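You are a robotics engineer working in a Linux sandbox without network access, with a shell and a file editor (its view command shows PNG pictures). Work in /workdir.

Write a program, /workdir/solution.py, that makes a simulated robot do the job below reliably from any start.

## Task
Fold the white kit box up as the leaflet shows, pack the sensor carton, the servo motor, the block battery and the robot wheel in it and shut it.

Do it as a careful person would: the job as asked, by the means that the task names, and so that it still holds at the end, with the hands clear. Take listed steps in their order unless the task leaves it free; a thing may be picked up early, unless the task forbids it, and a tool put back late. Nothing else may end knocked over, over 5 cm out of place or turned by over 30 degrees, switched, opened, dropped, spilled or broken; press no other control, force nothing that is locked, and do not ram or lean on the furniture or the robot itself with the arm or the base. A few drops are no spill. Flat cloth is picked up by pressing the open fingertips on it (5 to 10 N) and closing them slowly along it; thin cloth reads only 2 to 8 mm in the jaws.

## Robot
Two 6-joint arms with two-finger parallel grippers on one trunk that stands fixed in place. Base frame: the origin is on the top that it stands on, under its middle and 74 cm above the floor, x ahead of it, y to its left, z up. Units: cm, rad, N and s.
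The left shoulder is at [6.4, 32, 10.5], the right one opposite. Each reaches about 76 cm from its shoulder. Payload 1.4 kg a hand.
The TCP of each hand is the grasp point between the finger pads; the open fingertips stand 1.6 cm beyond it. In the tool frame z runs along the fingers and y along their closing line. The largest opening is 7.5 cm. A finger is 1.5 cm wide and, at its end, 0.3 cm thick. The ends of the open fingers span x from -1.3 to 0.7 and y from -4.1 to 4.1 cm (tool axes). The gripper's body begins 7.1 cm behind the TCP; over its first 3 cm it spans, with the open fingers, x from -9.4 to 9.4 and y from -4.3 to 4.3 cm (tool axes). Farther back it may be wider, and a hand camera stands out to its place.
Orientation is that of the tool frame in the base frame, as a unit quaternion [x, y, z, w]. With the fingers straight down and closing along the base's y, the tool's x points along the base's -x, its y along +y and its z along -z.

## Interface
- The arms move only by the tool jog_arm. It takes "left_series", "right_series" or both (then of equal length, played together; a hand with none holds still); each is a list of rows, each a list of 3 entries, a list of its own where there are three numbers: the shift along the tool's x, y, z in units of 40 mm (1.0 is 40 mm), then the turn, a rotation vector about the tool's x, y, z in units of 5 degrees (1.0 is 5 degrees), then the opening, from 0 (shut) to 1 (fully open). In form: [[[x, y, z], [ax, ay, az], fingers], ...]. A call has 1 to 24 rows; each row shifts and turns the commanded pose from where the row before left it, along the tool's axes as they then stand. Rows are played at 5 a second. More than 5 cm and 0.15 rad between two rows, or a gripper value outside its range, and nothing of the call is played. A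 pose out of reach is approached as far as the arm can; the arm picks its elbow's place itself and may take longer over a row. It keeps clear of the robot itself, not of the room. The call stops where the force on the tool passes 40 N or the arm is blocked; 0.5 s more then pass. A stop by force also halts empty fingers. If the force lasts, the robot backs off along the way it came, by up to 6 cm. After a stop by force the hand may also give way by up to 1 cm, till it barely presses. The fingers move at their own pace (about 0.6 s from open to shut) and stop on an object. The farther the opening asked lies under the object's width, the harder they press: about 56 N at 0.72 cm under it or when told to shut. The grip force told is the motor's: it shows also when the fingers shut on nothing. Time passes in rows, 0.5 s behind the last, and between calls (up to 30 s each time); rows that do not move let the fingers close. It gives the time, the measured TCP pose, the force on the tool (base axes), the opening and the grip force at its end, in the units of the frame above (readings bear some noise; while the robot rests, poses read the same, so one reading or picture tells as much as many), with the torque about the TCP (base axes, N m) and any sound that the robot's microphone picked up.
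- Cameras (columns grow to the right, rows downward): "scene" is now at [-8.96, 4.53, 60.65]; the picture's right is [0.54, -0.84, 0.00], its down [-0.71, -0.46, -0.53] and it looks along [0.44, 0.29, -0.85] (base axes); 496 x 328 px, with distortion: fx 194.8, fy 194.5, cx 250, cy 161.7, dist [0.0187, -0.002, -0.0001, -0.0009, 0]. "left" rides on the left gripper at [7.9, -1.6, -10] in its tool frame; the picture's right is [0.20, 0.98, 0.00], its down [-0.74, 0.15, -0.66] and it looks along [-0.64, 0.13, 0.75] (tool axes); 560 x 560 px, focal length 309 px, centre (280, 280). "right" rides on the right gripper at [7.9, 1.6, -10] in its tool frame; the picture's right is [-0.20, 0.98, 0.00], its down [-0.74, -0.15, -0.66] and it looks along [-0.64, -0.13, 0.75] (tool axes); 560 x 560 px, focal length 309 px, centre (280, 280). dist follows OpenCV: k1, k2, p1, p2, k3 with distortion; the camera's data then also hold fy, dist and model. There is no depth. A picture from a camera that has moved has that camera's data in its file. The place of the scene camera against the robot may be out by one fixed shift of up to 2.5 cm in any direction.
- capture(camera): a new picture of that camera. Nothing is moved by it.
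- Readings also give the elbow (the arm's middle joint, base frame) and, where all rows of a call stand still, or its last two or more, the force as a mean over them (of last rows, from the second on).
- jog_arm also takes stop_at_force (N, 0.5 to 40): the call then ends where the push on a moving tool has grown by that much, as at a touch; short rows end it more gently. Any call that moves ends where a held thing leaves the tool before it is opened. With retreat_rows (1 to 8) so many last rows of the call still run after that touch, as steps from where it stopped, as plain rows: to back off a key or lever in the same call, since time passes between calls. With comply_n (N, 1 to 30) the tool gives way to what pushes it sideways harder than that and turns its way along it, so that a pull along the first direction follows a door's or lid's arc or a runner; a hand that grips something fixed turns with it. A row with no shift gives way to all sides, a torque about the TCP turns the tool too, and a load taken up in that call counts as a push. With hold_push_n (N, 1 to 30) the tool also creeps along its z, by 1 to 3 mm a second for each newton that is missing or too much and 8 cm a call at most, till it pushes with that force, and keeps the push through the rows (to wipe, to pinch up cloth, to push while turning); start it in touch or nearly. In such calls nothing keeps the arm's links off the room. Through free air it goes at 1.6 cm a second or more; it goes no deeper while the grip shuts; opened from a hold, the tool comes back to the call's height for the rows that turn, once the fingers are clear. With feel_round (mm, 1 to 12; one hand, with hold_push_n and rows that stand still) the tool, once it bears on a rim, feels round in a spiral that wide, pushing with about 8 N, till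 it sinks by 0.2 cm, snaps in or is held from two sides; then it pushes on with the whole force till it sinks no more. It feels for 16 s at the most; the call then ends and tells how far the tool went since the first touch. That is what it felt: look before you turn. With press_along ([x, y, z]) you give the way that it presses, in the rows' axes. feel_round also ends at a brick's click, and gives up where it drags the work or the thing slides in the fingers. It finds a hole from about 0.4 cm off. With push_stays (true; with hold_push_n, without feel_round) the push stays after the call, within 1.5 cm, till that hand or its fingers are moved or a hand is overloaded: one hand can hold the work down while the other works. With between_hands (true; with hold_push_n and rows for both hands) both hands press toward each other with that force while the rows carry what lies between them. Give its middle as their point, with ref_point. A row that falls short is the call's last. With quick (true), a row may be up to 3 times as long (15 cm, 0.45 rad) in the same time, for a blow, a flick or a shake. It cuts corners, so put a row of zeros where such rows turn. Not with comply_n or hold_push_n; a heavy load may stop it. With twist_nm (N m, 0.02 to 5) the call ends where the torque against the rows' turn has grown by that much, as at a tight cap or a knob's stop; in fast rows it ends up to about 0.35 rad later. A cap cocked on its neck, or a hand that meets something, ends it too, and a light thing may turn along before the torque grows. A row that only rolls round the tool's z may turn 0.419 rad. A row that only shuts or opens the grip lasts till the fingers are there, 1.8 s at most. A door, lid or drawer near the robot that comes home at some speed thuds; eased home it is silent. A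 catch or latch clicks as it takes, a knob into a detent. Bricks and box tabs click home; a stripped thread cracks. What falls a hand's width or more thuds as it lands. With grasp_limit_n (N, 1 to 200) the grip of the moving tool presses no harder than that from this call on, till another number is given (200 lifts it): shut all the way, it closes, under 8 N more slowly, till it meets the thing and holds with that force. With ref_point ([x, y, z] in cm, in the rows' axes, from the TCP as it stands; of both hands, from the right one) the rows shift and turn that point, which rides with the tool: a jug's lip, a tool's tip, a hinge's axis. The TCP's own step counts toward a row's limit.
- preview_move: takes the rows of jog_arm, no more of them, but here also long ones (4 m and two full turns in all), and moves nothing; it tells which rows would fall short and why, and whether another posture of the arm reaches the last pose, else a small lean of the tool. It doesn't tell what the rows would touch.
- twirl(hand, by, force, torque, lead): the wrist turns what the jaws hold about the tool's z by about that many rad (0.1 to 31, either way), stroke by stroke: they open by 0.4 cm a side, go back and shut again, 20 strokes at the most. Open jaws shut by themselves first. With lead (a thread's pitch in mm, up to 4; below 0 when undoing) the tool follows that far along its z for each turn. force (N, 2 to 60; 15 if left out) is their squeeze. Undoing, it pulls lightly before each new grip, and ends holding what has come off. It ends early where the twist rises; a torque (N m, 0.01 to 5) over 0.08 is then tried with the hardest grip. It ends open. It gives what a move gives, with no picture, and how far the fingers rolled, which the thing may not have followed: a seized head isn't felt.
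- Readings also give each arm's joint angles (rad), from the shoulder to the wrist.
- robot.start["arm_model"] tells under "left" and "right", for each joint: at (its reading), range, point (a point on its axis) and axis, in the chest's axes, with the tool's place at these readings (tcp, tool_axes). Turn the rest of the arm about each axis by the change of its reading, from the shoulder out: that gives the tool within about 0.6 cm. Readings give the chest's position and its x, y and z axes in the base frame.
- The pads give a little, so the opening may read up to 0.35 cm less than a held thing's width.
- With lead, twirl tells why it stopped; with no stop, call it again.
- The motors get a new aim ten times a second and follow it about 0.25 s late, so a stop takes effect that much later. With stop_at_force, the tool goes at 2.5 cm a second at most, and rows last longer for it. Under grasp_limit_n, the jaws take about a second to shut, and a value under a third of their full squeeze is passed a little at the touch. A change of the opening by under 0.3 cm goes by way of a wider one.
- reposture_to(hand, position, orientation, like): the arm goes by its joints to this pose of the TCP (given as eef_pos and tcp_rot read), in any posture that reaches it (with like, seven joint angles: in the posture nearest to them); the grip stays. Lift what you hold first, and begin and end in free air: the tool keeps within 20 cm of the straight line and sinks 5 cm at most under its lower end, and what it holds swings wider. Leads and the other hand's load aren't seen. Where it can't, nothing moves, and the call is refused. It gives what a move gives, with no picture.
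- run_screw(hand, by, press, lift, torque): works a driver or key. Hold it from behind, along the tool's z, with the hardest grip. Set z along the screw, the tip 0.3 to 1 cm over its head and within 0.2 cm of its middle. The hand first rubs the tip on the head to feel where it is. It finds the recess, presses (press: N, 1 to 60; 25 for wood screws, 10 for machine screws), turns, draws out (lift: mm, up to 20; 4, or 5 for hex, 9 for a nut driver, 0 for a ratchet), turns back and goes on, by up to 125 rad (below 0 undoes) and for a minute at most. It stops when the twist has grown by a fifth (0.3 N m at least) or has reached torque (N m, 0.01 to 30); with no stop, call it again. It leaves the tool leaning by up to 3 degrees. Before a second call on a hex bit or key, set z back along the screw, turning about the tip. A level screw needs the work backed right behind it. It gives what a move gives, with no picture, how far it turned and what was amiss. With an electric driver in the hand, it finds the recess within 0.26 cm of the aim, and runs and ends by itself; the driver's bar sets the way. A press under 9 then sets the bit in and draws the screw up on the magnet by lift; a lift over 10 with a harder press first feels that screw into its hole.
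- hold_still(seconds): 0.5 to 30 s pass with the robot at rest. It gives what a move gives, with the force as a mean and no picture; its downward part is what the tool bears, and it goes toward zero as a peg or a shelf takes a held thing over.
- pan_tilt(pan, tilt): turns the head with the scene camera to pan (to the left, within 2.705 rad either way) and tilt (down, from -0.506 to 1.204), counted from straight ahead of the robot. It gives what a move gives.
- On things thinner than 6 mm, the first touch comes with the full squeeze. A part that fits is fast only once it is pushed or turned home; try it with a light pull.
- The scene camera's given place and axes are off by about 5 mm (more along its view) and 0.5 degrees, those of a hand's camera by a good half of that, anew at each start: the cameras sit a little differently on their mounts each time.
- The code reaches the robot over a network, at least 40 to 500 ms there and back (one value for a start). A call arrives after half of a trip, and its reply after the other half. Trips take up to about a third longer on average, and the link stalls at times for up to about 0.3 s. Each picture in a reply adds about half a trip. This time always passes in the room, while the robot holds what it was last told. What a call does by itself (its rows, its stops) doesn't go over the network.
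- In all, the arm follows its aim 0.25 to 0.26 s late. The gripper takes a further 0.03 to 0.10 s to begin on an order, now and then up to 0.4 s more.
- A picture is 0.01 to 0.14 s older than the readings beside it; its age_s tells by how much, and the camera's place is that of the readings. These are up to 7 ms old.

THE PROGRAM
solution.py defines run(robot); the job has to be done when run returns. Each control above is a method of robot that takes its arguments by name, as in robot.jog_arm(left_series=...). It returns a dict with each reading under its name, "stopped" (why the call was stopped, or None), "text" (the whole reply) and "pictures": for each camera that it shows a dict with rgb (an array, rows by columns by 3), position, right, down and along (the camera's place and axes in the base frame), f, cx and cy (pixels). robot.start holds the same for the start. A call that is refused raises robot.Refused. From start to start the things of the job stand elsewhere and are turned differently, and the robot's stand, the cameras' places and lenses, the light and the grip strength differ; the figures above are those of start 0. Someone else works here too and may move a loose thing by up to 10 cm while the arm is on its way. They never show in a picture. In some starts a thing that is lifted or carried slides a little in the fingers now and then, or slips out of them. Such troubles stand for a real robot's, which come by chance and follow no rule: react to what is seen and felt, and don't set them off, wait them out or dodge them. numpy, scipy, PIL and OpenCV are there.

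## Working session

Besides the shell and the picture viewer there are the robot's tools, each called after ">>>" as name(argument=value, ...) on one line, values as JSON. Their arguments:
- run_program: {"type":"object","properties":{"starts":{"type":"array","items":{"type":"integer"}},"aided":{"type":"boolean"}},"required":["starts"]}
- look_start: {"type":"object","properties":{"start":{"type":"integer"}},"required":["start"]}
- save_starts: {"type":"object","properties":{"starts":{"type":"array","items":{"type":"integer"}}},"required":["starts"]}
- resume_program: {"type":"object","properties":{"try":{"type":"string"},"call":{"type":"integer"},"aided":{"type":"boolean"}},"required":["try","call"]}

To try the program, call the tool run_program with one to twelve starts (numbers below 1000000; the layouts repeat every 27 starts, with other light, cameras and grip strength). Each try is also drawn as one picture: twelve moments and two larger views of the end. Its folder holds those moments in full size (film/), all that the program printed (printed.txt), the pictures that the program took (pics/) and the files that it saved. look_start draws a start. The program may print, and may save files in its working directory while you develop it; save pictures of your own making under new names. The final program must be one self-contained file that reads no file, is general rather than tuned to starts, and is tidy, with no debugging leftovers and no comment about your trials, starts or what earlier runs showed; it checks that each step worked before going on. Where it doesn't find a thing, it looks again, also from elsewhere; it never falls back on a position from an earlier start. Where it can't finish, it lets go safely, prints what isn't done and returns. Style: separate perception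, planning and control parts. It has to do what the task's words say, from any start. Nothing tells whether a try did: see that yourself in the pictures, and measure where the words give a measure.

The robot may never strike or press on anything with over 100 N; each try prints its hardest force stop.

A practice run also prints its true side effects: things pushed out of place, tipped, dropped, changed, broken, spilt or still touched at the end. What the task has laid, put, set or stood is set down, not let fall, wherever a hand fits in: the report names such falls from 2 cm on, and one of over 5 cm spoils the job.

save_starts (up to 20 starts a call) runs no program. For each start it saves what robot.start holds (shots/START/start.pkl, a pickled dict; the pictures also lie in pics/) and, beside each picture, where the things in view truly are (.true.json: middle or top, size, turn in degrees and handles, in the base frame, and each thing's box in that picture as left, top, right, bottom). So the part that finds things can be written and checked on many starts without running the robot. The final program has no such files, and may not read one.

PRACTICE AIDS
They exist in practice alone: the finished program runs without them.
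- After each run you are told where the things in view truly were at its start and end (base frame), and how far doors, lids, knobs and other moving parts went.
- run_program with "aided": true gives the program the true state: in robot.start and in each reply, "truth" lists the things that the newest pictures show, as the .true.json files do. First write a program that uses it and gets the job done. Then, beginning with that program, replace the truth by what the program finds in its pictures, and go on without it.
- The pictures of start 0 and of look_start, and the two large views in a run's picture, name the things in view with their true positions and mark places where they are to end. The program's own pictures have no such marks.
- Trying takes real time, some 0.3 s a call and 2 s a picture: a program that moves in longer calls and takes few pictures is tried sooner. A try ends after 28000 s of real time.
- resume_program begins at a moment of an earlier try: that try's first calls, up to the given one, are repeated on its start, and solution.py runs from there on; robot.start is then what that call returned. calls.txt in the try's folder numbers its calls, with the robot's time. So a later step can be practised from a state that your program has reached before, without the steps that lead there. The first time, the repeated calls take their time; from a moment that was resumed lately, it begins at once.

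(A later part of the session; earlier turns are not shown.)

```bash
cd /workdir; python3 - <<'E'
p='src/c_zplanner.py'; s=open(p).read()
s=s.replace("""        moving = raised_panels(task.states, LID_PARTS) if gripping else []
""","""        moving = raised_panels(task.states, LID_PARTS + FRONT_PARTS) if gripping else []
""")
open(p,'w').write(s)
E
cat > exp/t2.py <<'E'
UP={'right side':88,'left side':88,'right front ear':90,'left front ear':90,'right back ear':88,'left back ear':88,'inner wall':90,'wall top':90,'front wall':90}
SIM=dict(box=(26,2,180),angles={**UP,'right lid wing':100,'left lid wing':100,'lid flap':102,'back wall':42})
def main(d):
    t=LidShut(d.angles); print(t.start)
    for o in ((135,0,30,18),(180,0,42,0)):
        print([ (s.tcp+s.axes@fingertip(0,0)).round(1) for s in t.approach(o)], t.approach(o)[0].axes[:,2])
    R,tt=placement('lid',d.angles); print(R@[-23.63,0,0]+tt)
    for h in HANDS: print(h,d.planner.holds(h,t)[0][:5])
E
time python3 mim/go.py exp/t2.py | cut -c1-330
```

```text
--- {} None
41.953943815791085
[array([-21.3,   0.2,  12.7]), array([-21.3,   0.2,  11.2]), array([-19.3,  -1. ,   7.9])] [ 0.49 -0.29 -0.82]
[array([-21.4,   1.6,  12.3]), array([-21.4,   1.6,  10.8]), array([-18.7,   1.6,   7.9])] [ 0.67  0.   -0.74]
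[-19.38   0.    11.38]
left []
right []
real	0m2.364s
user	0m1.586s
sys	0m0.303s
```

```bash
cd /workdir; python3 - <<'E'
p='src/c_shapes.py'; s=open(p).read()
a=s.index("@functools.cache\ndef hold_options"); b=s.index("class Task:")
s=s[:a]+'''@functools.cache
def hold_options(name):
    """Where a hand can press the box down by this panel: places, tool axes, points of the tool, and costs.

    A flat panel is pressed with the fingertips, the top of a standing wall with the sloping backs of the fingers.
    """
    if name in WALLS:
        out, point = name[1] * Y, np.array([-1.35, 0, 0.8])
        spots = [(u, name[1] * HALF_WIDTH, WALL + CARD / 2) for u in (0, 2, 3.5)]
        axes = [turn(Y, np.radians(sway)) @ hanging(turn(Z, np.radians(yaw)) @ out, lean * turn(Z, np.radians(yaw)) @ out)
                for lean in (32, 43) for sway in (-20, 0, 20) for yaw in (-40, -20, 0, 20, 40)]
        costs = [1.5 * abs(a[2, 1]) + 0.8 * abs(a[0, 2]) + abs(a[2, 2] + 0.73) for a in axes]
    else:
        spots, point = list(itertools.product(*HOLD_SPOTS[name], [CARD])), fingertip(0, 0)
        tilts = [0 * X] + [size * level(way) for size in (15, 30, 42) for way in range(0, 360, 30)]
        axes = [hanging(level(yaw), lean) for lean in tilts for yaw in range(0, 360, 45)]
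        costs = [0.8 * (1 + a[2, 2]) for a in axes]
    return np.repeat(spots, len(axes), 0), np.tile(axes, (len(spots), 1, 1)), np.tile(point, (len(spots) * len(axes), 1)), np.tile(costs, len(spots))


def way_into(hold):
    """The stops from a hover to a hold."""
    light = hold.but(force=np.zeros(3))
    if hold.place[2] > 1:
        return [light.shifted(1.5 * Z + 4 * np.sign(hold.place[1]) * Y), light.shifted(Z), light, hold]
    return [from_above(light, 6), light.shifted(0.7 * Z), light, hold]


'''+s[b:]
open(p,'w').write(s)
p='src/c_zplanner.py'; s=open(p).read()
a=s.index("    def holds("); b=s.index("    def with_holder(")
s=s[:a]+'''    def holds(self, hand, task):
        """All ways for a hand to hold the box down for a task, best first: worth, places, axes, points and balls."""
        places, axes, points, cost = (np.concatenate(parts) for parts in zip(*map(hold_options, task.hold_on)))
        tcp, on_wall = places - np.einsum('nij,nj->ni', axes, points), task.hold_on[0] in WALLS
        q, margin = self.reach(hand, tcp, axes, -task.hold_force * Z)
        margin = np.minimum(margin, self.reach(hand, tcp + (1.5 if on_wall else 6) * Z, axes, 0 * Z)[1])
        ok = np.flatnonzero((margin > self.LEAST) & (self.room.table_margin(self.estimate.origin + places @ self.estimate.heading.T) > 2.5))
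        gaps, centres, radii = self.space(hand, q[:, ok], 0.0, raised_panels(task.states, LID_PARTS if on_wall else PANELS), 0)
        safety = np.min([margin[ok], gaps, centres[0, :, TIP_BALLS:BLADE_BALLS, 2].min(1) - 0.7], 0)
        worth = np.minimum(safety, self.ENOUGH) - cost[ok] - 0.03 * np.linalg.norm(places[ok] - task.near, axis=1)
        order = [i for i in np.argsort(-worth) if safety[i] > self.LEAST]
        balls = np.concatenate(centres[:, order, BLADE_BALLS:-4], 1), np.tile(radii[BLADE_BALLS:-4], 2)
        return worth[order], places[ok][order], axes[ok][order], points[ok][order], balls

'''+s[b:]
s=s.replace("value, places, axes, (held, sizes) = holds","value, places, axes, points, (held, sizes) = holds").replace("Stop(places[i], axes[i], 0.0, force=-task.hold_force * Z)","Stop(places[i], axes[i], 0.0, points[i], -task.hold_force * Z)")
open(p,'w').write(s)
p='src/e_job.py'; s=open(p).read()
s=s.replace("way_into(stop)[1:], 1.5), 200)","way_into(stop)[1:], 1.5))")
open(p,'w').write(s)
E
sed -i 's/HELD_TILL = 145/HELD_TILL = 150/' src/c_shapes.py
cat > exp/t2.py <<'E'
UP={'right side':88,'left side':88,'right front ear':90,'left front ear':90,'right back ear':88,'left back ear':88,'inner wall':90,'wall top':90,'front wall':90}
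SIM=dict(box=(26,2,180),angles={**UP,'right lid wing':100,'left lid wing':100,'lid flap':102,'back wall':42})
def main(d):
    t=LidShut(d.angles)
    for hd in range(0,190,20):
        print(hd,[ '%5.1f'%max(-9,(lambda: (d.E.place_box([x,y,np.radians(hd)],.1,.01), d.planner.choose(t)[0])[1])()) for x in (20,26,32) for y in (-8,0,8)])
E
sed -i 's/box=(26,2,180)/box=(28,2,150)/; s/items=.*)$/items={"servo motor":(29,-1,150),"sensor carton":(24,1.5,150),"block battery":(31,3,150),"robot wheel":(26.6,5.5,0)})/' exp/t.py
python3 mim/go.py exp/t2.py > /tmp/o2 2>&1 & python3 mim/go.py exp/t.py | cut -c1-330; wait; cat /tmp/o2
```

```text
--- {} None
goal None 0.0 59 t0 FW=90 WT=90 IW=90 BW=41 FL=102 S+=91 fe+=90 be+=88 W+=100 S-=91 fe-=90 be-=88 W-=100 | 
--- {} None
0 [' -9.0', ' -9.0', ' -9.0', ' -9.0', ' -9.0', ' -9.0', ' -9.0', ' -9.0', ' -9.0']
20 [' -9.0', ' -9.0', ' -9.0', ' -9.0', ' -9.0', ' -9.0', ' -9.0', ' -9.0', ' -9.0']
40 [' -9.0', ' -9.0', ' -9.0', ' -9.0', ' -9.0', ' -9.0', ' -9.0', ' -9.0', ' -9.0']
60 [' -9.0', ' -9.0', ' -9.0', ' -9.0', ' -9.0', ' -9.0', ' -9.0', ' -9.0', ' -9.0']
80 [' -9.0', ' -9.0', ' -9.0', ' -9.0', ' -9.0', ' -9.0', ' -9.0', ' -9.0', ' -9.0']
100 [' -9.0', ' -9.0', ' -9.0', ' -9.0', ' -9.0', ' -9.0', ' -9.0', ' -9.0', ' -9.0']
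120 [' -9.0', ' -9.0', ' -9.0', ' -9.0', ' -9.0', ' -9.0', ' -9.0', ' -9.0', ' -9.0']
140 [' -9.0', ' -9.0', ' -9.0', ' -9.0', ' -9.0', ' -9.0', ' -9.0', ' -9.0', ' -9.0']
160 [' -9.0', ' -9.0', ' -9.0', ' -9.0', ' -9.0', ' -9.0', ' -9.0', ' -9.0', ' -9.0']
180 [' -9.0', ' -9.0', ' -9.0', ' -9.0', ' -9.0', ' -9.0', ' -9.0', ' -9.0', ' -9.0']Traceback (most recent call last):
  File "/tmp/mimsrc.py", line 1679, in main
    for hd in range(0,190,20):
  File "/tmp/mimsrc.py", line 1490, in make_room
    raise Failed('there is no place on the table where the hands reach it')
Failed: there is no place on the table where the hands reach it
```

```bash
cd /workdir; cat > exp/t2.py <<'E'
UP={'right side':88,'left side':88,'right front ear':90,'left front ear':90,'right back ear':88,'left back ear':88,'inner wall':90,'wall top':90,'front wall':90}
SIM=dict(box=(26,2,150),angles={**UP,'right lid wing':100,'left lid wing':100,'lid flap':102,'back wall':42})
def main(d):
    t=LidShut(d.angles); P=d.planner; why(d,t)
    for hand in HANDS:
        places, axes, points, cost = (np.concatenate(parts) for parts in zip(*map(hold_options, t.hold_on)))
        tcp=places - np.einsum('nij,nj->ni', axes, points); q,m=P.reach(hand,tcp,axes,-20*Z); ok=m>.3; print(hand,ok.sum())
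        if not ok.any(): continue
        c,r=arm_balls(hand,q[:,ok],0.); k=BLADE_BALLS
        g=np.array([d.room.fixed_clearance(c[0,:,k:],r[k:]),body_clearance(hand,c,r).min(0),d.room.box_clearance(c[0],r,raised_panels(t.states,LID_PARTS))]).T
        for i in np.argsort(-g.min(1))[:4]: print(g[i],places[ok][i],axes[ok][i][:,2])
E
python3 mim/go.py exp/t2.py
```

```text
--- {} None
1.9 right (180, -4, 30, 0) [(3.3, 0), (6.4, 0), (2.1, 1), (1.9, 4)] 21 [ 0.18 -0.76  2.34  1.2   1.18  0.78]
1.3 right (0, 4, 30, 0) [(3.3, 0), (6.4, 0), (1.3, 1), (1.9, 4)] 21 [ 1.72 -0.86  2.37  1.21  1.89 -0.97]
1.1 right (0, -4, 30, 0) [(2.2, 0), (6.4, 0), (1.1, 1), (1.9, 4)] 21 [ 0.74 -0.95  2.39  1.2   1.42 -1.84]
left 35
[4.9  2.45 0.21] [3.5  8.15 4.84] [ 0.16 -0.52 -0.84]
[3.19 0.4  0.2 ] [3.5  8.15 4.84] [ 0.23 -0.64 -0.73]
[4.9  1.07 0.02] [2.   8.15 4.84] [ 0.16 -0.52 -0.84]
[5.09 4.25 0.01] [3.5  8.15 4.84] [ 0.03 -0.41 -0.91]
right 87
[4.9  0.25 0.21] [3.5  8.15 4.84] [ 0.16 -0.52 -0.84]
[ 4.9  20.85  0.21] [ 3.5  -8.15  4.84] [ 0.16  0.52 -0.84]
[ 3.19 21.31  0.2 ] [ 3.5  -8.15  4.84] [ 0.23  0.64 -0.73]
[ 3.19 19.37  0.14] [ 3.5  -8.15  4.84] [ 0.44  0.52 -0.73]
```

```bash
cd /workdir; sed -i 's/HELD_TILL = 150/HELD_TILL = 138/; s/for u in (0, 2, 3.5)\]/for u in (1.5, 3, 4.2)]/; s/np.array(\[-1.35, 0, 0.8\])/np.array([-1.2, 0, 0.95])/' src/c_shapes.py
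cat > exp/t2.py <<'E'
UP={'right side':88,'left side':88,'right front ear':90,'left front ear':90,'right back ear':88,'left back ear':88,'inner wall':90,'wall top':90,'front wall':90}
SIM=dict(box=(26,2,180),angles={**UP,'right lid wing':100,'left lid wing':100,'lid flap':102,'back wall':42})
def main(d):
    t=LidShut(d.angles)
    for hd in range(0,190,20):
        print(hd,[ '%5.1f'%max(-9,(lambda: (d.E.place_box([x,y,np.radians(hd)],.1,.01), d.planner.choose(t)[0])[1])()) for x in (20,26,32) for y in (-8,0,8)])
E
python3 mim/go.py exp/t2.py > /tmp/o2 2>&1 & python3 mim/go.py exp/t.py | cut -c1-330; wait; cat /tmp/o2
```

```text
--- {} None
goal [26.    2.   90.01] 0.7 8 t0 FW=90 WT=90 IW=90 BW=41 FL=102 S+=91 fe+=90 be+=88 W+=100 S-=91 fe-=90 be-=88 W-=100 | 
ready   t6 [1.5 l FW -1 0] BW=40 | 
gripped t7 [6.3 0.9 2.4] F[ 0. -1.  2.] w0.96  | front wall/l f1 0 40, inner wall/l f-1 0 40
slid    t11 [6.2 0.8 7.3] F[0. 0. 1.] w3.50  | 
ready   t20 [1.0 r 135 0 30 18] hold [ 4.2  -8.15] lean 47 BW=38 S-=89 box [ 0.1  0.2 -0. ] [ 0.  0. -1.] | l side/l f1 0 5
step    t22 [-13.2  -1.4  11.7] F[ 2. -1. -2.] w-0.12 BW=56 LID=3 S-=92 box [ 1.9  1.3 -0. ] [-0.  0. -3.] | lid/r f1 0 1
step    t24 [-7.3 -1.7 12.4] F[ 2. -1. -1.] w-0.12 BW=61 box [6.1 1.2 0. ] [-0.  0.  1.] | lid/r f1 1 1
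step    t26 [-3.4 -1.6 11.5] F[ 1. -0. -1.] w-0.12  box [10.5  1.4 -0. ] [-0.  0.  2.] | lid/r f1 1 1
step    t27 [-1.2 -1.3 10.1] F[ 2. -1. -2.] w-0.12 BW=60 box [13.1  1.4 -0. ] [-0.  0.  2.] | lid/r f1 1 1
bent    t27 [-1.2 -1.3 10.1] F[ 2. -1. -2.] w-0.12  box [13.1  1.4 -0. ] [-0.  0.  2.] | lid/r f1 1 1
alone   t32 [-1.1 -1.4 10.1] F[ 2. -1. -1.] w-0.12 BW=57 box [13.9  1.4 -0. ] [-0.  0.  3.] | lid/r f1 1 1
lowered t35 [2.3 0.3 4.6] F[ 3. -1. -4.] w-0.12 BW=51 FL=107 box [18.8  1.4 -0. ] [ 0.  0. -0.] HITS {('right rail', 'lid flap'): 0.6, ('right cam', 'lid flap'): 0.2} | lid/r f1 4 1
pressed t36 [0.6 1.4 2.1] F[ 1. -1. -5.] w-0.12 BW=40 LID=1 FL=117 box [20.6  1.3 -0. ] [-0. -0. -2.] HITS {('right rail', 'lid flap'): 0.3, ('right cam', 'lid flap'): 3.6, ('right cam', 'right lid wing'): 0.8} | lid/r f1 4 1, r cam/r lid wing 1, r cam/lid flap 1
left    t37 [-17.5  -1.7   9.2] F[-1.  1.  2.] w-0.12 BW=48 FL=110 HITS {('right cam', 'right lid wing'): 0.8, ('right cam', 'lid flap'): 2.2} | 
--- {} None
0 [' -9.0', ' -9.0', ' -9.0', ' -9.0', ' -9.0', ' -9.0', ' -9.0', ' -9.0', ' -9.0']
20 [' -9.0', ' -9.0', ' -9.0', ' -9.0', '  0.1', ' -9.0', '  0.6', '  1.2', '  0.3']
40 [' -9.0', ' -0.9', ' -9.0', ' -9.0', ' -1.0', '  0.6', ' -9.0', '  1.5', '  1.1']
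60 [' -9.0', ' -9.0', '  0.3', ' -9.0', '  0.9', '  1.2', '  0.2', ' -0.2', '  1.2']
80 [' -9.0', ' -0.6', '  1.2', '  0.4', '  1.2', '  1.2', '  1.5', '  1.5', '  1.1']
100 ['  1.5', '  1.5', '  1.4', '  1.5', '  1.5', '  1.1', '  0.9', '  0.9', '  0.9']
120 ['  1.5', '  1.5', '  1.4', '  1.2', '  1.5', '  1.4', '  0.7', '  1.5', '  1.5']
140 ['  0.9', '  1.2', '  1.6', '  0.8', '  0.9', '  0.9', ' -9.0', '  0.9', '  0.7']
160 [' -9.0', ' -9.0', '  0.9', ' -9.0', ' -9.0', ' -9.0', ' -9.0', ' -9.0', ' -9.0']
180 [' -9.0', ' -9.0', ' -9.0', ' -9.0', ' -9.0', ' -9.0', ' -9.0', ' -9.0', ' -9.0']
```

```bash
cd /workdir; cat > exp/t2.py <<'E'
UP={'right side':88,'left side':88,'right front ear':90,'left front ear':90,'right back ear':88,'left back ear':88,'inner wall':90,'wall top':90,'front wall':90}
SIM=dict(box=(26,2,180),angles={**UP,'right lid wing':100,'left lid wing':100,'lid flap':102,'back wall':42})
def main(d):
    d.SHOW=('s',); d.VIEW=(0,0,(3,-8,6),24); d.CONTACTS=.5
    t=LidShut(d.angles); w,(hand,opt,stop)=d.planner.choose(t); h=OTHER[hand]; print(stop.place,stop.axes)
    W=way_into(stop); d.fly(h,W[0]); d.note('s',h)
    for s in through([d.here(h)]+W[1:],1.5): d.follow(h,[s]); d.note('s',h)
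E
python3 mim/go.py exp/t2.py
```

```text
--- {} None
[ 4.2  -8.15  4.84] [[-0.33  0.72 -0.61]
 [ 0.65  0.64  0.41]
 [ 0.68 -0.26 -0.68]]
s       t3 [  3.3 -11.    6.4] F[-1. -1.  0.] w-0.12 FW=90 WT=90 IW=90 BW=42 FL=102 S+=91 fe+=90 be+=88 W+=100 S-=91 fe-=90 be-=88 W-=100 | 
s       t3 [ 3.4 -9.7  6.7] F[-1. -0. -0.] w-0.12  | 
s       t4 [ 3.4 -8.4  6.4] F[-1. -0. -0.] w-0.12  | 
s       t5 [ 3.4 -7.   6.3] F[-1. -0. -0.] w-0.12  | 
s       t6 [ 3.3 -7.   5.4] F[-2.  0. -1.] w-0.12 BW=40 | 
s       t7 [ 3.1 -7.1  5.4] F[-1.  1. -5.] w-0.12 BW=38 | l side/l f1 0 8
s       t7 [ 2.7 -7.3  5.3] F[ 1.  1. -9.] w-0.12 S-=89 box [ 0.1  0.  -0. ] [ 0.  0. -1.] | l side/l f1 0 2
s       t8 [ 2.6 -7.2  5.3] F[  2.   0. -14.] w-0.12  box [ 0.2  0.2 -0. ] [-0.  0. -2.] | l side/l f1 0 21
s       t9 [ 2.6 -7.2  5.3] F[  1.   0. -19.] w-0.13  box [ 0.3  0.3 -0. ] [ 0.  0. -2.] | l side/l f1 0 32
```

```bash
cd /workdir; cat > exp/c2.py <<'E'
SIM=dict(box=(25.6,-11.7,101),angles={'right side':70,'left side':84})
def mk(A,step):
    k,n=step
    if k=='lift': return EdgeLift(A,n),{n:15}
    if k=='over': return Overbend(A,n,145 if n in WALLS else 172,('bottom',) if n in WALLS else ('lid',)),{n:88 if n in WALLS else 100}
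    if k=='ear': return EarFold(A,n),{n:90}
    if k=='roll': return FrontRoll(A),{h:90 for h in FRONT_PARTS}
    if k=='lidlift': return LidLift(A),{'back wall':17}
    if k=='swing': return LidSwing(A),{'back wall':45}
    if k=='shut': return LidShut(A),{}
def do(d,step):
    k,n=step; print('==',k,SHORT.get(n,''))
    if k=='lift':
        for i in range(3):
            d.lift_edge(n)
            if d.angles[n]+(d.angles['wall top'] if n=='inner wall' else 0)>8: break
    if k=='over': d.overbend(n,145 if n in WALLS else 172,('bottom',) if n in WALLS else ('lid',),15)
    if k=='ear': d.fold_ear(n)
    if k=='roll': d.STEP=6; d.roll_front(); d.STEP=0
    if k=='lidlift': d.lift_lid()
    if k=='swing': d.STEP=8; d.raise_back(); d.STEP=0
    if k=='shut': d.STEP=6; d.shut_lid(); d.STEP=0
    d.mark(k+SHORT.get(n,''))
def group(d,steps):
    steps=list(steps)
    while steps:
        A=dict(d.angles); T=[]
        for s in steps[:4]: t,e=mk(A,s); T.append(t); A={**A,**e}
        d.make_room(T); do(d,steps.pop(0))
def drag(d):
    class T(Task):
        options=[(0,(y,)) for y in range(0,360,45)]
        def legs(s,y):
            a=Stop([-2,0,CARD],hanging(level(y)),7.0); p=a.but(force=-10*Z); b=p.seen_from(np.array([3,4,0.]),turn(Z,.3))
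            return [[from_above(a,7),a.shifted(.7*Z)],through([a.shifted(.7*Z),a,p]),through([p,b],.7,.05),through([b,b.but(force=0*Z),from_above(b,7)])]
    hand,(dn,mv,up)=d.begin(T(d.angles)); d.follow(hand,dn); d.note('down',hand); d.follow(hand,mv); d.note('moved',hand); d.follow(hand,up); d.note('up',hand)
    if not d.sim:
        b=d.things()['white kit box']; d.E.place_box([*b['centre'][:2],np.radians(b['yaw']-90)],.3,.02)
    d.look(hand)
GROUPS=[[('over',('side',1)),('lift','inner wall')],[('ear',('front ear',-1)),('ear',('front ear',1))],[('ear',('back ear',-1)),('ear',('back ear',1))],[('roll',None)],
 [('lift',('wing',1)),('over',('wing',1))],[('lift',('wing',-1)),('over',('wing',-1))],[('lift','flap'),('over','flap')],[('lidlift',None),('swing',None),('shut',None)]]
E
cat > exp/t.py <<'E'
def main(d):
    drag(d)
    for g in GROUPS: group(d,g)
E
./mk.sh exp/c2.py exp/t.py; python3 tools/resume.py 019 sides
```

```text
try 019_start6 call 68
```

>>> resume_program(try="019_start6", call=68, aided=true)

```text
start 6: the program crashed; ended at 239 s after 29 calls; force stops 0; side effects: kit box right side is still touched; picture: runs/032_start6/film.png
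truly, at the start (base frame, cm): white kit box middle [25.6, -11.7, 0.2], turned 101.0 degrees; sensor carton middle [29.9, 18.9, 1.3], turned -109.0 degrees; white kit box inside top [25.5, -11.7, 0.3], turned 101.0 degrees; servo motor middle [21.8, 22.3, 1.4], turned -118.0 degrees; block battery middle [25.2, 30.4, 1.3], turned -107.0 degrees; robot wheel middle [33.1, 27.1, 1.3], turned -113.0 degrees; white kit box left front ear middle [36.8, -20.2, 0.2], turned to -0.0 degrees (shut 90.0, open 0.0); kit tray middle [27.5, 24.6, 0.6], turned -113.0 degrees; white kit box left side middle [27.7, -22.0, 0.2], turned to -0.0 degrees (shut 90.0, open 0.0); white kit box front wall middle [34.5, -9.9, 0.2], turned to -0.0 degrees (shut 90.0, open 0.0); white kit box wall top middle [37.1, -9.4, 0.2], turned to -0.0 degrees (shut 90.0, open 0.0); white kit box inner wall middle [39.7, -8.9, 0.2], turned to 0.0 degrees (shut 90.0, open 0.0); white kit box left back ear middle [18.9, -23.8, 0.2], turned to 0.0 degrees (shut 90.0, open 0.0); white kit box back wall middle [16.8, -13.5, 0.2], turned to -0.0 degrees (shut 90.0, open 0.0); white kit box right front ear middle [32.6, 0.4, 0.2], turned to -0.0 degrees (shut 90.0, open 0.0); white kit box left lid wing middle [10.1, -24.5, 0.2], turned to 0.0 degrees (shut 90.0, open 0.0)
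truly, at the end (base frame, cm): white kit box middle [27.7, -10.8, 0.2], turned 101.0 degrees; sensor carton middle [29.9, 18.9, 1.3], turned -109.0 degrees; white kit box inside top [27.5, -10.9, 0.3], turned 101.0 degrees; servo motor middle [21.8, 22.3, 1.4], turned -118.0 degrees; block battery middle [25.2, 30.4, 1.3], turned -107.0 degrees; white kit box right side middle [26.2, -2.8, 2.6], turned to 89.5 degrees (shut 90.0, open 0.0); white kit box right front ear middle [35.3, -1.1, 2.6], turned to -0.7 degrees (shut 90.0, open 0.0); white kit box right back ear middle [17.4, -4.4, 2.5], turned to -0.7 degrees (shut 90.0, open 0.0); white kit box front wall middle [36.6, -9.2, 0.2], turned to 0.0 degrees (shut 90.0, open 0.0); white kit box wall top middle [39.2, -8.7, 0.2], turned to 0.0 degrees (shut 90.0, open 0.0); white kit box back wall middle [18.8, -12.5, 0.2], turned to 0.1 degrees (shut 90.0, open 0.0); white kit box inner wall middle [41.8, -8.2, 0.2], turned to 0.0 degrees (shut 90.0, open 0.0); white kit box left side middle [29.3, -19.1, 2.5], turned to 83.3 degrees (shut 90.0, open 0.0); white kit box left front ear middle [38.3, -17.5, 2.5], turned to -0.7 degrees (shut 90.0, open 0.0); white kit box left back ear middle [20.4, -20.8, 2.5], turned to -0.6 degrees (shut 90.0, open 0.0); white kit box right lid wing middle [8.4, -4.8, 0.2], turned to 0.0 degrees (shut 90.0, open 0.0)
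truly, parts that move: white kit box left front ear turns from 90 (shut) to 0 (open) degrees: -0 at the start, -0.7 to -0 on the way, -0.7 at the end; white kit box left side turns from 90 (shut) to 0 (open) degrees: -0 at the start, -0 to 83.6 on the way, 83.3 at the end; white kit box front wall turns from 90 (shut) to 0 (open) degrees: -0 at the start, -0 to -0 on the way, 0 at the end; white kit box wall top turns from 90 (shut) to 0 (open) degrees: -0 at the start, -0 to -0 on the way, 0 at the end; white kit box inner wall turns from 90 (shut) to 0 (open) degrees: 0 at the start, 0 to 0 on the way, 0 at the end; white kit box left back ear turns from 90 (shut) to 0 (open) degrees: 0 at the start, -0.6 to 0 on the way, -0.6 at the end; white kit box back wall turns from 90 (shut) to 0 (open) degrees: -0 at the start, -0 to 0.1 on the way, 0.1 at the end; white kit box right front ear turns from 90 (shut) to 0 (open) degrees: -0 at the start, -11.1 to -0 on the way, -0.7 at the end
ready   t180 [1.4 r 135] S+=69 S-=84 box [25.7, -11.7, 0.2] 102.0 t0
down    t182 [-2.1 -0.1  0.2] F[  1.  -0. -11.] w6.98 
moved   t184 [-1.3 -0.3  0.8] F[  2.   3. -16.] w6.92 
up      t186 [1.4 2.7 7. ] F[-1.  1.  3.] w6.99  box [26.1, -10.9, 0.2] 102.0 t0
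== over S+
ready   t201 [2.7 l 0 28 0] hold [0. 0.] lean 15 
bent    t204 [-0.4  4.8  3.1] F[-1. -5. -8.] w0.03 S+=138 fe+=-6 be+=-6
held    t219 [-0.4  4.8  3. ] F[-0. -4. -8.] w0.03 S+=140 fe+=-11 be+=-11
  look l True (71, 78) S+67~2(83)
left    t221 [-0.8 10.6  6.7] F[0. 3. 4.] w0.03 S+=83 fe+=-1 be+=-1
goal [ 36.     2.   200.01] 1.0 4 t221 
ready   t236 [-0.2 l S+ -1 15] 
gripped t237 [1.1 8.1 2.5] F[-0. -0. -1.] w1.75 
  ! left hand out of reach, approached as far as the arm can row 2 (row 2: joint 6 at its end (1 is at the shoulder); short by 0.5 cm and 0.017 rad)
Traceback (most recent call last):
  File "solution.py", line 1662, in run
    try: main(Dev(rec))
         ~~~~^^^^^^^^^^
  File "solution.py", line 1718, in main
    for g in GROUPS: group(d,g)
                     ~~~~~^^^^^
  File "solution.py", line 1703, in group
    d.make_room(T); do(d,steps.pop(0))
    ~~~~~~~~~~~^^^
  File "solution.py", line 1492, in make_room
    self.slide(moves.way_to(goal))
    ~~~~~~~~~~^^^^^^^^^^^^^^^^^^^^
  File "solution.py", line 1469, in slide
    self.follow(hand, carry)
    ~~~~~~~~~~~^^^^^^^^^^^^^
  File "solution.py", line 1622, in follow
    if not self.STEP or len(stops) < 14 or grip_limit: return Job.follow(self, hand, stops, grip_limit)
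                                                              ~~~~~~~~~~^^^^^^^^^^^^^^^^^^^^^^^^^^^^^^^
  File "solution.py", line 1392, in follow
    self.arms.follow({hand: self.on_box(stops)}, grip_limit)
    ~~~~~~~~~~~~~~~~^^^^^^^^^^^^^^^^^^^^^^^^^^^^^^^^^^^^^^^^
  File "solution.py", line 1276, in follow
    self.play({hand: self.aims_for(hand, stops) for hand, stops in paths.items()}, grip_limit)
    ~~~~~~~~~^^^^^^^^^^^^^^^^^^^^^^^^^^^^^^^^^^^^^^^^^^^^^^^^^^^^^^^^^^^^^^^^^^^^^^^^^^^^^^^^^
  File "solution.py", line 1326, in play
    raise Blocked(trouble)
<run_path>.Blocked: left hand out of reach, approached as far as the arm can
```

```bash
cd /workdir; cat tools/src.py tools/mont.py; cat > tools/relook.py <<'E'
# replays the looks of runs: relook.py RUN... [-i n,n draws these]
import sys,glob,pickle,os; os.environ["OMP_NUM_THREADS"]="1"; sys.path.insert(0,'/workdir/tools')
from mont import mont
exec(''.join(open(f).read() for f in sorted(glob.glob('/workdir/src/[a-e]_*.py'))+['/workdir/dev/harness.py']))
def looks(run):
    d=glob.glob(f'/workdir/runs/{run}*')[0]; log=pickle.load(open(d+'/log.pkl','rb'))
    for k,hand,before,T in pickle.load(open(d+'/states.pkl','rb')).get('looks',[]): yield log[k][2],log[k-1][2],hand,pickle.loads(before),T
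class Fake:
    def __init__(s,a,b): s.start={**b,**a}; s.a=a
    def capture(s,camera): return s.a
def job(a,b,before):
    j=Job(Fake(a,b)); vars(j.estimate).update(before); return j
def draw(j,label=''):
    im=j.view.rgb[...,::-1].copy(); im[j.view.hidden>0]//=2; f=j.estimate.last_fit
    if f:
        for p,m in zip(f['edges'].pixels,f['matched']): cv2.circle(im,tuple(int(x+.5) for x in p),1,(0,200,0) if m else (0,0,255),-1)
    cv2.putText(im,label,(3,16),0,.55,(0,255,255),2); return im
if __name__=='__main__':
    ims=[]
    for run in sys.argv[1:]:
        run,*sel=run.split(':')
        for i,(a,b,hand,before,T) in enumerate(looks(run)):
            if sel and str(i) not in sel[0].split(','): continue
            j=job(a,b,before); ok=j.look(hand); f=j.estimate.last_fit
            off=' '.join('%s%.0f~%.0f(%.0f)'%(SHORT[k],j.angles[k],j.estimate.angle_spread[k],t) for k,t in T.items() if abs(t-j.angles[k])>2.5)
            print(run,i,hand[0],ok,f and (int(f['matched'].sum()),len(f['matched'])),off)
            if sel: ims.append(draw(j,f'{run}:{i} '+off))
    if ims: mont(ims,'/workdir/view/a.png',3,labels=['']*99)
E
python3 tools/relook.py 032:0,1,2,3,4
```

```text
import glob,pickle,sys,time
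sys.path.insert(0,'/workdir/tools'); from mont import mont
exec(''.join(open(f).read() for f in sorted(glob.glob('/workdir/src/[a-e]_*.py'))+['/workdir/dev/harness.py']))
import sys, cv2, numpy as np
def mont(files,out,cols=3,scale=1.0,labels=None):
    ims=[cv2.imread(f) if isinstance(f,str) else f for f in files]
    ims=[cv2.resize(i,None,fx=scale,fy=scale,interpolation=cv2.INTER_CUBIC if scale>1 else cv2.INTER_AREA) for i in ims]
    h=max(i.shape[0] for i in ims); w=max(i.shape[1] for i in ims)
    rows=(len(ims)+cols-1)//cols
    M=np.zeros((rows*h,cols*w,3),np.uint8)
    for k,i in enumerate(ims):
        r,c=divmod(k,cols); M[r*h:r*h+i.shape[0],c*w:c*w+i.shape[1]]=i
        lab=labels[k] if labels else (files[k][-28:] if isinstance(files[k],str) else str(k))
        cv2.putText(M,lab,(c*w+3,r*h+14),0,0.45,(0,255,255),1)
    cv2.imwrite(out,M)
if __name__=='__main__':
    mont(sys.argv[4:],sys.argv[1],int(sys.argv[2]),float(sys.argv[3]))
032 0 r True (217, 235) 
032 1 r True (231, 252) 
032 2 l True (56, 84) 
032 3 l True (71, 78) S+67~2(83)
032 4 l True (191, 231) 
```

View /workdir/view/a.png

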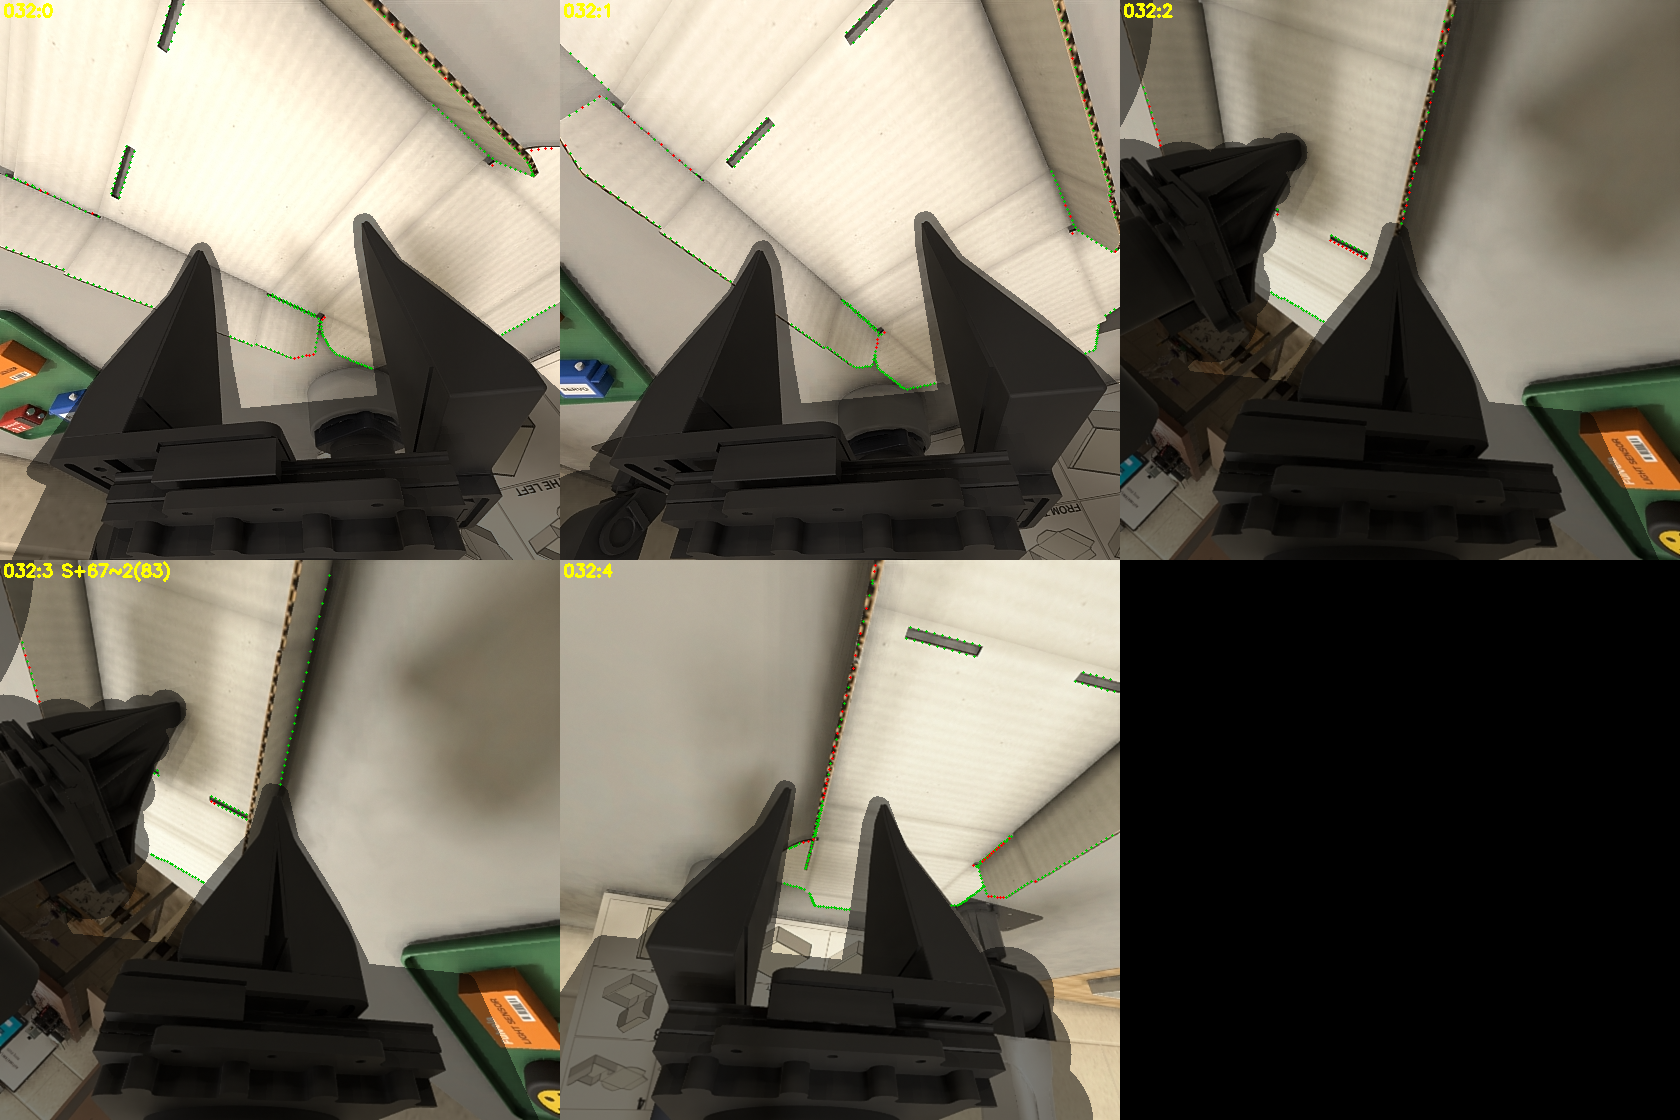

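```bash
cd /workdir; python3 - <<'E'
p='src/c_zplanner.py'; s=open(p).read()
a=s.index("    def reach("); b=s.index("    def space(")
s=s[:a]+'''    def reach(self, hand, tcp, axes, force):
        """For tool poses in the box frame: the joints' true angles, their aims under the load, and their margin."""
        heading = self.estimate.heading
        tcp, axes = self.estimate.origin + tcp @ heading.T, heading @ axes
        (q, margin), read = inverse(hand, tcp, axes), self.estimate.joints_for(hand, tcp, axes)
        points, joint_axes, _, _ = arm_chain(hand, q)
        torques = np.stack([(np.cross(a, tcp - c) * (force @ heading.T)).sum(-1) for c, a in zip(points, joint_axes)], -1)
        give = torques / 100 / JOINT_STIFFNESS
        slack = np.min([read - JOINT_MIN, JOINT_MAX - read, read + give - JOINT_MIN, JOINT_MAX - read - give,
                        5 * (self.MOST_GIVE - abs(give))], (0, -1))
        return np.stack([q, read + give]), 10 * np.minimum(margin + 0.05, slack)

'''+s[b:]
s=s.replace('''    def ways(self, paths, still, hands=HANDS):
        """The ways in which a hand can follow one of these paths, best first: worth, hand, option, balls."""
''','''    def ways(self, task, hands):
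        """The ways in which a hand can follow one of a task's paths, best first: worth, hand, option, balls."""
        paths = task.paths
''').replace("raised_panels([still]), []","raised_panels([task.still]), []").replace("opening[a:b], panels, BLADE_BALLS)","opening[a:b], panels, task.touching)").replace("self.ways(task.paths, task.still, hands)","self.ways(task, hands)")
open(p,'w').write(s)
p='src/c_shapes.py'; s=open(p).read()
s=s.replace("hold_on, hold_force, options, backed, least_worth = (), 14, (), (), -0.8","hold_on, hold_force, options, backed, least_worth, touching = (), 14, (), (), -0.6, BLADE_BALLS")
s=s.replace('''    options = [(abs(sway) / 12, (finger, sway)) for finger in (1, -1) for sway in (0, -5, 5, -10, 10)]
    PRESS, SPAN = 32, 6.9
''','''    PRESS, SPAN = 32, 6.9
    touching, least_worth = 0, 0
''')
s=s.replace('''        self.backed = [self.anchor + self.SPAN * self.out]
''','''        self.backed, self.still = [self.anchor + self.SPAN * self.out], {**angles, **{hinge: 0 for hinge in self.hinges}}
        free = 3.5 if name in WALLS or name == 'flap' else 1.6
        self.options = [(abs(sway) / 12 + abs(along) / 30, (finger, sway, along))
                        for finger in (1, -1) for sway in (0, -5, 5, -10, 10) for along in (0, -free, free)]
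''')
s=s.replace("def legs(self, finger, sway):","def legs(self, finger, sway, along):").replace("return Stop(self.anchor + axes @ between_tips, axes,","return Stop(self.anchor + along * np.cross(Z, self.out) + axes @ between_tips, axes,")
open(p,'w').write(s)
p='dev/harness.py'; s=open(p).read()
s=s.replace("k = BLADE_BALLS\n            g = [m, d.room.fixed_clearance(c[0, :, k:], r[k:]), body_clearance(hand, c, r).min(0), d.room.box_clearance(c[0, :, k:], r[k:], panels)]","k = BLADE_BALLS\n            g = [m, d.room.fixed_clearance(c[0, :, k:], r[k:]), body_clearance(hand, c, r).min(0), d.room.box_clearance(c[0, :, task.touching:], r[task.touching:], panels)]")
open(p,'w').write(s)
E
cat > exp/t2.py <<'E'
SIM=dict(box=(26,2,180),angles={'right side':80,'left side':80})
def main(d):
    for n in ('inner wall',('wing',1),'flap'):
      t=EdgeLift(d.angles,n); print(n)
      for hd in range(0,360 if n==('wing',1) else 190,30):
        print('%3d'%hd,' '.join([ '%4.1f'%w if w>-9 else '   .' for x in (20,26,32) for y in (-16,-8,0,8,16) for w in [(d.E.place_box([x,y,np.radians(hd)],.1,.01), d.planner.choose(t)[0])[1]]]))
E
time python3 mim/go.py exp/t2.py
```

```text
--- {} None
inner wall
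  0  0.8  1.0  0.6  1.0  0.8  0.8  1.0  0.6  1.0  0.8    .    .    .    .    .
 30 -0.0  0.8    .    .    .    .    .    . -0.1  0.4    .    .    .    .    .
 60    . -0.3  0.6  0.8    .    .  0.1  1.0  1.0    .  0.3 -0.1  1.0  0.8    .
 90  1.0  0.6    .    .    .  1.0  0.8    .    .    .  0.8  0.9    . -0.3  1.0
120    .    .    .    .    . -0.5  0.3  0.6    .    .    . -0.3  0.5    .    .
150    .    .    .    .    .  0.8  0.8    .    .    .  0.8  1.0  0.8    .    .
180    .    .    .    .    .    .  0.3 -0.1  0.3    .    .    . -0.4    .    .
('wing', 1)
  0    .    .    .    .    .    .    .    .    .    .  1.4  0.6 -0.0 -0.1    .
 30    .    .    .    .    .    .  0.2    .    .    .    .  0.6 -0.5  0.3    .
 60    .    .    .    .    .    .    .  0.6 -0.1    .    .    .  1.4  1.5  1.5
 90    .    .    .  0.7  1.4    .    .    .  1.2  1.5 -0.3 -0.6  0.6  1.1  1.1
120  0.5    .    .  1.0  1.5  1.1  1.3 -0.1  0.6  1.1  0.9  0.8 -0.0    .  0.7
150  1.5  1.1  0.8  0.6  1.4  1.4  0.8 -0.4    .  1.0  0.7 -0.1    .    .  0.5
180  1.5  1.1  0.1  0.7  1.4  1.1  0.7    .    .  0.8    .    .    .    .    .
210  1.5  1.0  0.5  1.5  1.5    .    .    .    .    .    .    .    .    .    .
240  1.4  1.5  1.5  1.5  1.5  0.8  0.5  1.5  1.5  1.5    .    .    .    .    .
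270  1.5  1.5  0.9  0.2    .  1.5  1.5  1.5  1.5  1.0  0.9  1.5  1.5  1.5  1.4
300  1.5  1.4    .    .    .  1.5  1.5  0.3    .    .  1.5  1.5  1.4  0.5  0.9
330    .    .    .    .    . -0.2    .    .    .    .  1.5  1.5  1.4    .    .
flap
  0    .    .    .    .    .    .    .    .    .    .    .    .    .    .    .
 30    .    .    .    .    .    .    .    .    .    .    .    . -0.1  0.2  1.4
 60    .    .    .    . -0.6    .    .    .  0.2  1.4  0.5    .  0.5  1.0  1.5
 90  0.2 -0.2    .  1.0  1.5  1.4  1.4  1.5  1.1  1.0  1.5  1.5  1.5  1.5  0.7
120  1.5  1.5  1.5  1.5  1.4  1.5  1.5  1.5  1.5  1.2    .    .    .    .    .
150  1.5  1.5  1.5  1.1  0.8    .    .    .    .    .    .    .    .    .    .
180    .    .    .    .    .    .    .    .    .    .    .    .    .    .    .
real	0m22.749s
user	0m21.857s
sys	0m0.198s
```

```bash
cd /workdir; cat > exp/t.py <<'E'
def main(d):
    GROUPS[0].pop(0); d.angles['side',1]=83
    for g in GROUPS: group(d,g)
E
./mk.sh exp/c2.py exp/t.py; python3 tools/resume.py 032 overS+
```

```text
try 032_start6 call 87
```

>>> resume_program(try="032_start6", call=87, aided=true)

```text
start 6: the program crashed; ended at 260 s after 22 calls; force stops 0; side effects: kit box front is still touched; picture: runs/033_start6/film.png
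truly, at the start (base frame, cm): white kit box middle [25.6, -11.7, 0.2], turned 101.0 degrees; sensor carton middle [29.9, 18.9, 1.3], turned -109.0 degrees; white kit box inside top [25.5, -11.7, 0.3], turned 101.0 degrees; servo motor middle [21.8, 22.3, 1.4], turned -118.0 degrees; block battery middle [25.2, 30.4, 1.3], turned -107.0 degrees; robot wheel middle [33.1, 27.1, 1.3], turned -113.0 degrees; white kit box left front ear middle [36.8, -20.2, 0.2], turned to -0.0 degrees (shut 90.0, open 0.0); kit tray middle [27.5, 24.6, 0.6], turned -113.0 degrees; white kit box left side middle [27.7, -22.0, 0.2], turned to -0.0 degrees (shut 90.0, open 0.0); white kit box front wall middle [34.5, -9.9, 0.2], turned to -0.0 degrees (shut 90.0, open 0.0); white kit box wall top middle [37.1, -9.4, 0.2], turned to -0.0 degrees (shut 90.0, open 0.0); white kit box inner wall middle [39.7, -8.9, 0.2], turned to 0.0 degrees (shut 90.0, open 0.0); white kit box left back ear middle [18.9, -23.8, 0.2], turned to 0.0 degrees (shut 90.0, open 0.0); white kit box back wall middle [16.8, -13.5, 0.2], turned to -0.0 degrees (shut 90.0, open 0.0); white kit box right front ear middle [32.6, 0.4, 0.2], turned to -0.0 degrees (shut 90.0, open 0.0); white kit box left lid wing middle [10.1, -24.5, 0.2], turned to 0.0 degrees (shut 90.0, open 0.0)
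truly, at the end (base frame, cm): white kit box middle [26.3, -10.9, 0.2], turned 179.0 degrees; sensor carton middle [29.9, 18.9, 1.3], turned -109.0 degrees; white kit box inside top [26.3, -11.1, 0.3], turned 179.0 degrees; servo motor middle [21.8, 22.3, 1.4], turned -118.0 degrees; block battery middle [25.2, 30.4, 1.3], turned -107.0 degrees; robot wheel middle [33.1, 27.1, 1.3], turned -113.0 degrees; white kit box inner wall middle [26.6, 3.2, 1.1], turned to 21.7 degrees (shut 90.0, open 0.0); white kit box wall top middle [26.5, 0.8, 0.2], turned to 0.6 degrees (shut 90.0, open 0.0); white kit box front wall middle [26.5, -1.9, 0.2], turned to 0.2 degrees (shut 90.0, open 0.0); white kit box right front ear middle [18.0, -1.5, 2.5], turned to -0.7 degrees (shut 90.0, open 0.0); white kit box left front ear middle [34.9, -1.9, 2.5], turned to -0.6 degrees (shut 90.0, open 0.0); white kit box right side middle [17.8, -10.7, 2.5], turned to 82.6 degrees (shut 90.0, open 0.0); white kit box left side middle [34.7, -11.1, 2.5], turned to 83.1 degrees (shut 90.0, open 0.0); white kit box back wall middle [26.1, -20.0, 0.2], turned to -0.1 degrees (shut 90.0, open 0.0); white kit box right back ear middle [17.6, -19.7, 2.5], turned to -0.9 degrees (shut 90.0, open 0.0); kit tray middle [27.5, 24.6, 0.6], turned -113.0 degrees
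truly, parts that move: white kit box left front ear turns from 90 (shut) to 0 (open) degrees: -0 at the start, -0.7 to -0 on the way, -0.6 at the end; white kit box left side turns from 90 (shut) to 0 (open) degrees: -0 at the start, -0 to 83.6 on the way, 83.1 at the end; white kit box front wall turns from 90 (shut) to 0 (open) degrees: -0 at the start, -0 to 0.4 on the way, 0.2 at the end; white kit box wall top turns from 90 (shut) to 0 (open) degrees: -0 at the start, -0 to 0.6 on the way, 0.6 at the end; white kit box inner wall turns from 90 (shut) to 0 (open) degrees: 0 at the start, 0 to 21.7 on the way, 21.7 at the end; white kit box left back ear turns from 90 (shut) to 0 (open) degrees: 0 at the start, -0.6 to 0 on the way, -0.6 at the end; white kit box back wall turns from 90 (shut) to 0 (open) degrees: -0 at the start, -0.1 to 0.1 on the way, -0.1 at the end; white kit box right front ear turns from 90 (shut) to 0 (open) degrees: -0 at the start, -9.2 to -0 on the way, -0.7 at the end
goal [ 26.   -10.    90.01] 1.4 0 t221 S+=83 S-=84 box [26.1, -11.0, 0.2] 102.0 t0
ready   t233 [1.3 r S+ 1 0] 
gripped t234 [-1.   8.4  2.4] F[-0.  0.  2.] w1.76 
slid    t242 [-1.1  8.3  6.6] F[1. 0. 7.] w3.52  box [26.3, -10.5, 0.2] 179.0 t0
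== lift IW
ready   t252 [0.8 r 1 -5 1.6] 
touch   t255 [12.9  1.7 -0.5] F[ -1.  -1. -28.] w7.17 [16.5  1.7 -0.7] [ 9.3  1.7 -0.2] g16  box [26.3, -10.3, 0.2] 178.0 t0
Traceback (most recent call last):
  File "solution.py", line 1668, in run
    try: main(Dev(rec))
         ~~~~^^^^^^^^^^
  File "solution.py", line 1724, in main
    for g in GROUPS: group(d,g)
                     ~~~~~^^^^^
  File "solution.py", line 1709, in group
    d.make_room(T); do(d,steps.pop(0))
                    ~~^^^^^^^^^^^^^^^^
  File "solution.py", line 1695, in do
    d.lift_edge(n)
    ~~~~~~~~~~~^^^
  File "solution.py", line 1511, in lift_edge
    self.follow(hand, lift)
    ~~~~~~~~~~~^^^^^^^^^^^^
  File "solution.py", line 1628, in follow
    if not self.STEP or len(stops) < 14 or grip_limit: return Job.follow(self, hand, stops, grip_limit)
                                                              ~~~~~~~~~~^^^^^^^^^^^^^^^^^^^^^^^^^^^^^^^
  File "solution.py", line 1398, in follow
    self.arms.follow({hand: self.on_box(stops)}, grip_limit)
    ~~~~~~~~~~~~~~~~^^^^^^^^^^^^^^^^^^^^^^^^^^^^^^^^^^^^^^^^
  File "solution.py", line 1282, in follow
    self.play({hand: self.aims_for(hand, stops) for hand, stops in paths.items()}, grip_limit)
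    ~~~~~~~~~^^^^^^^^^^^^^^^^^^^^^^^^^^^^^^^^^^^^^^^^^^^^^^^^^^^^^^^^^^^^^^^^^^^^^^^^^^^^^^^^^
  File "solution.py", line 1332, in play
    raise Blocked(trouble)
<run_path>.Blocked: stopped in row 18 (right hand): the arm was blocked; the commanded pose is now the measured one
```

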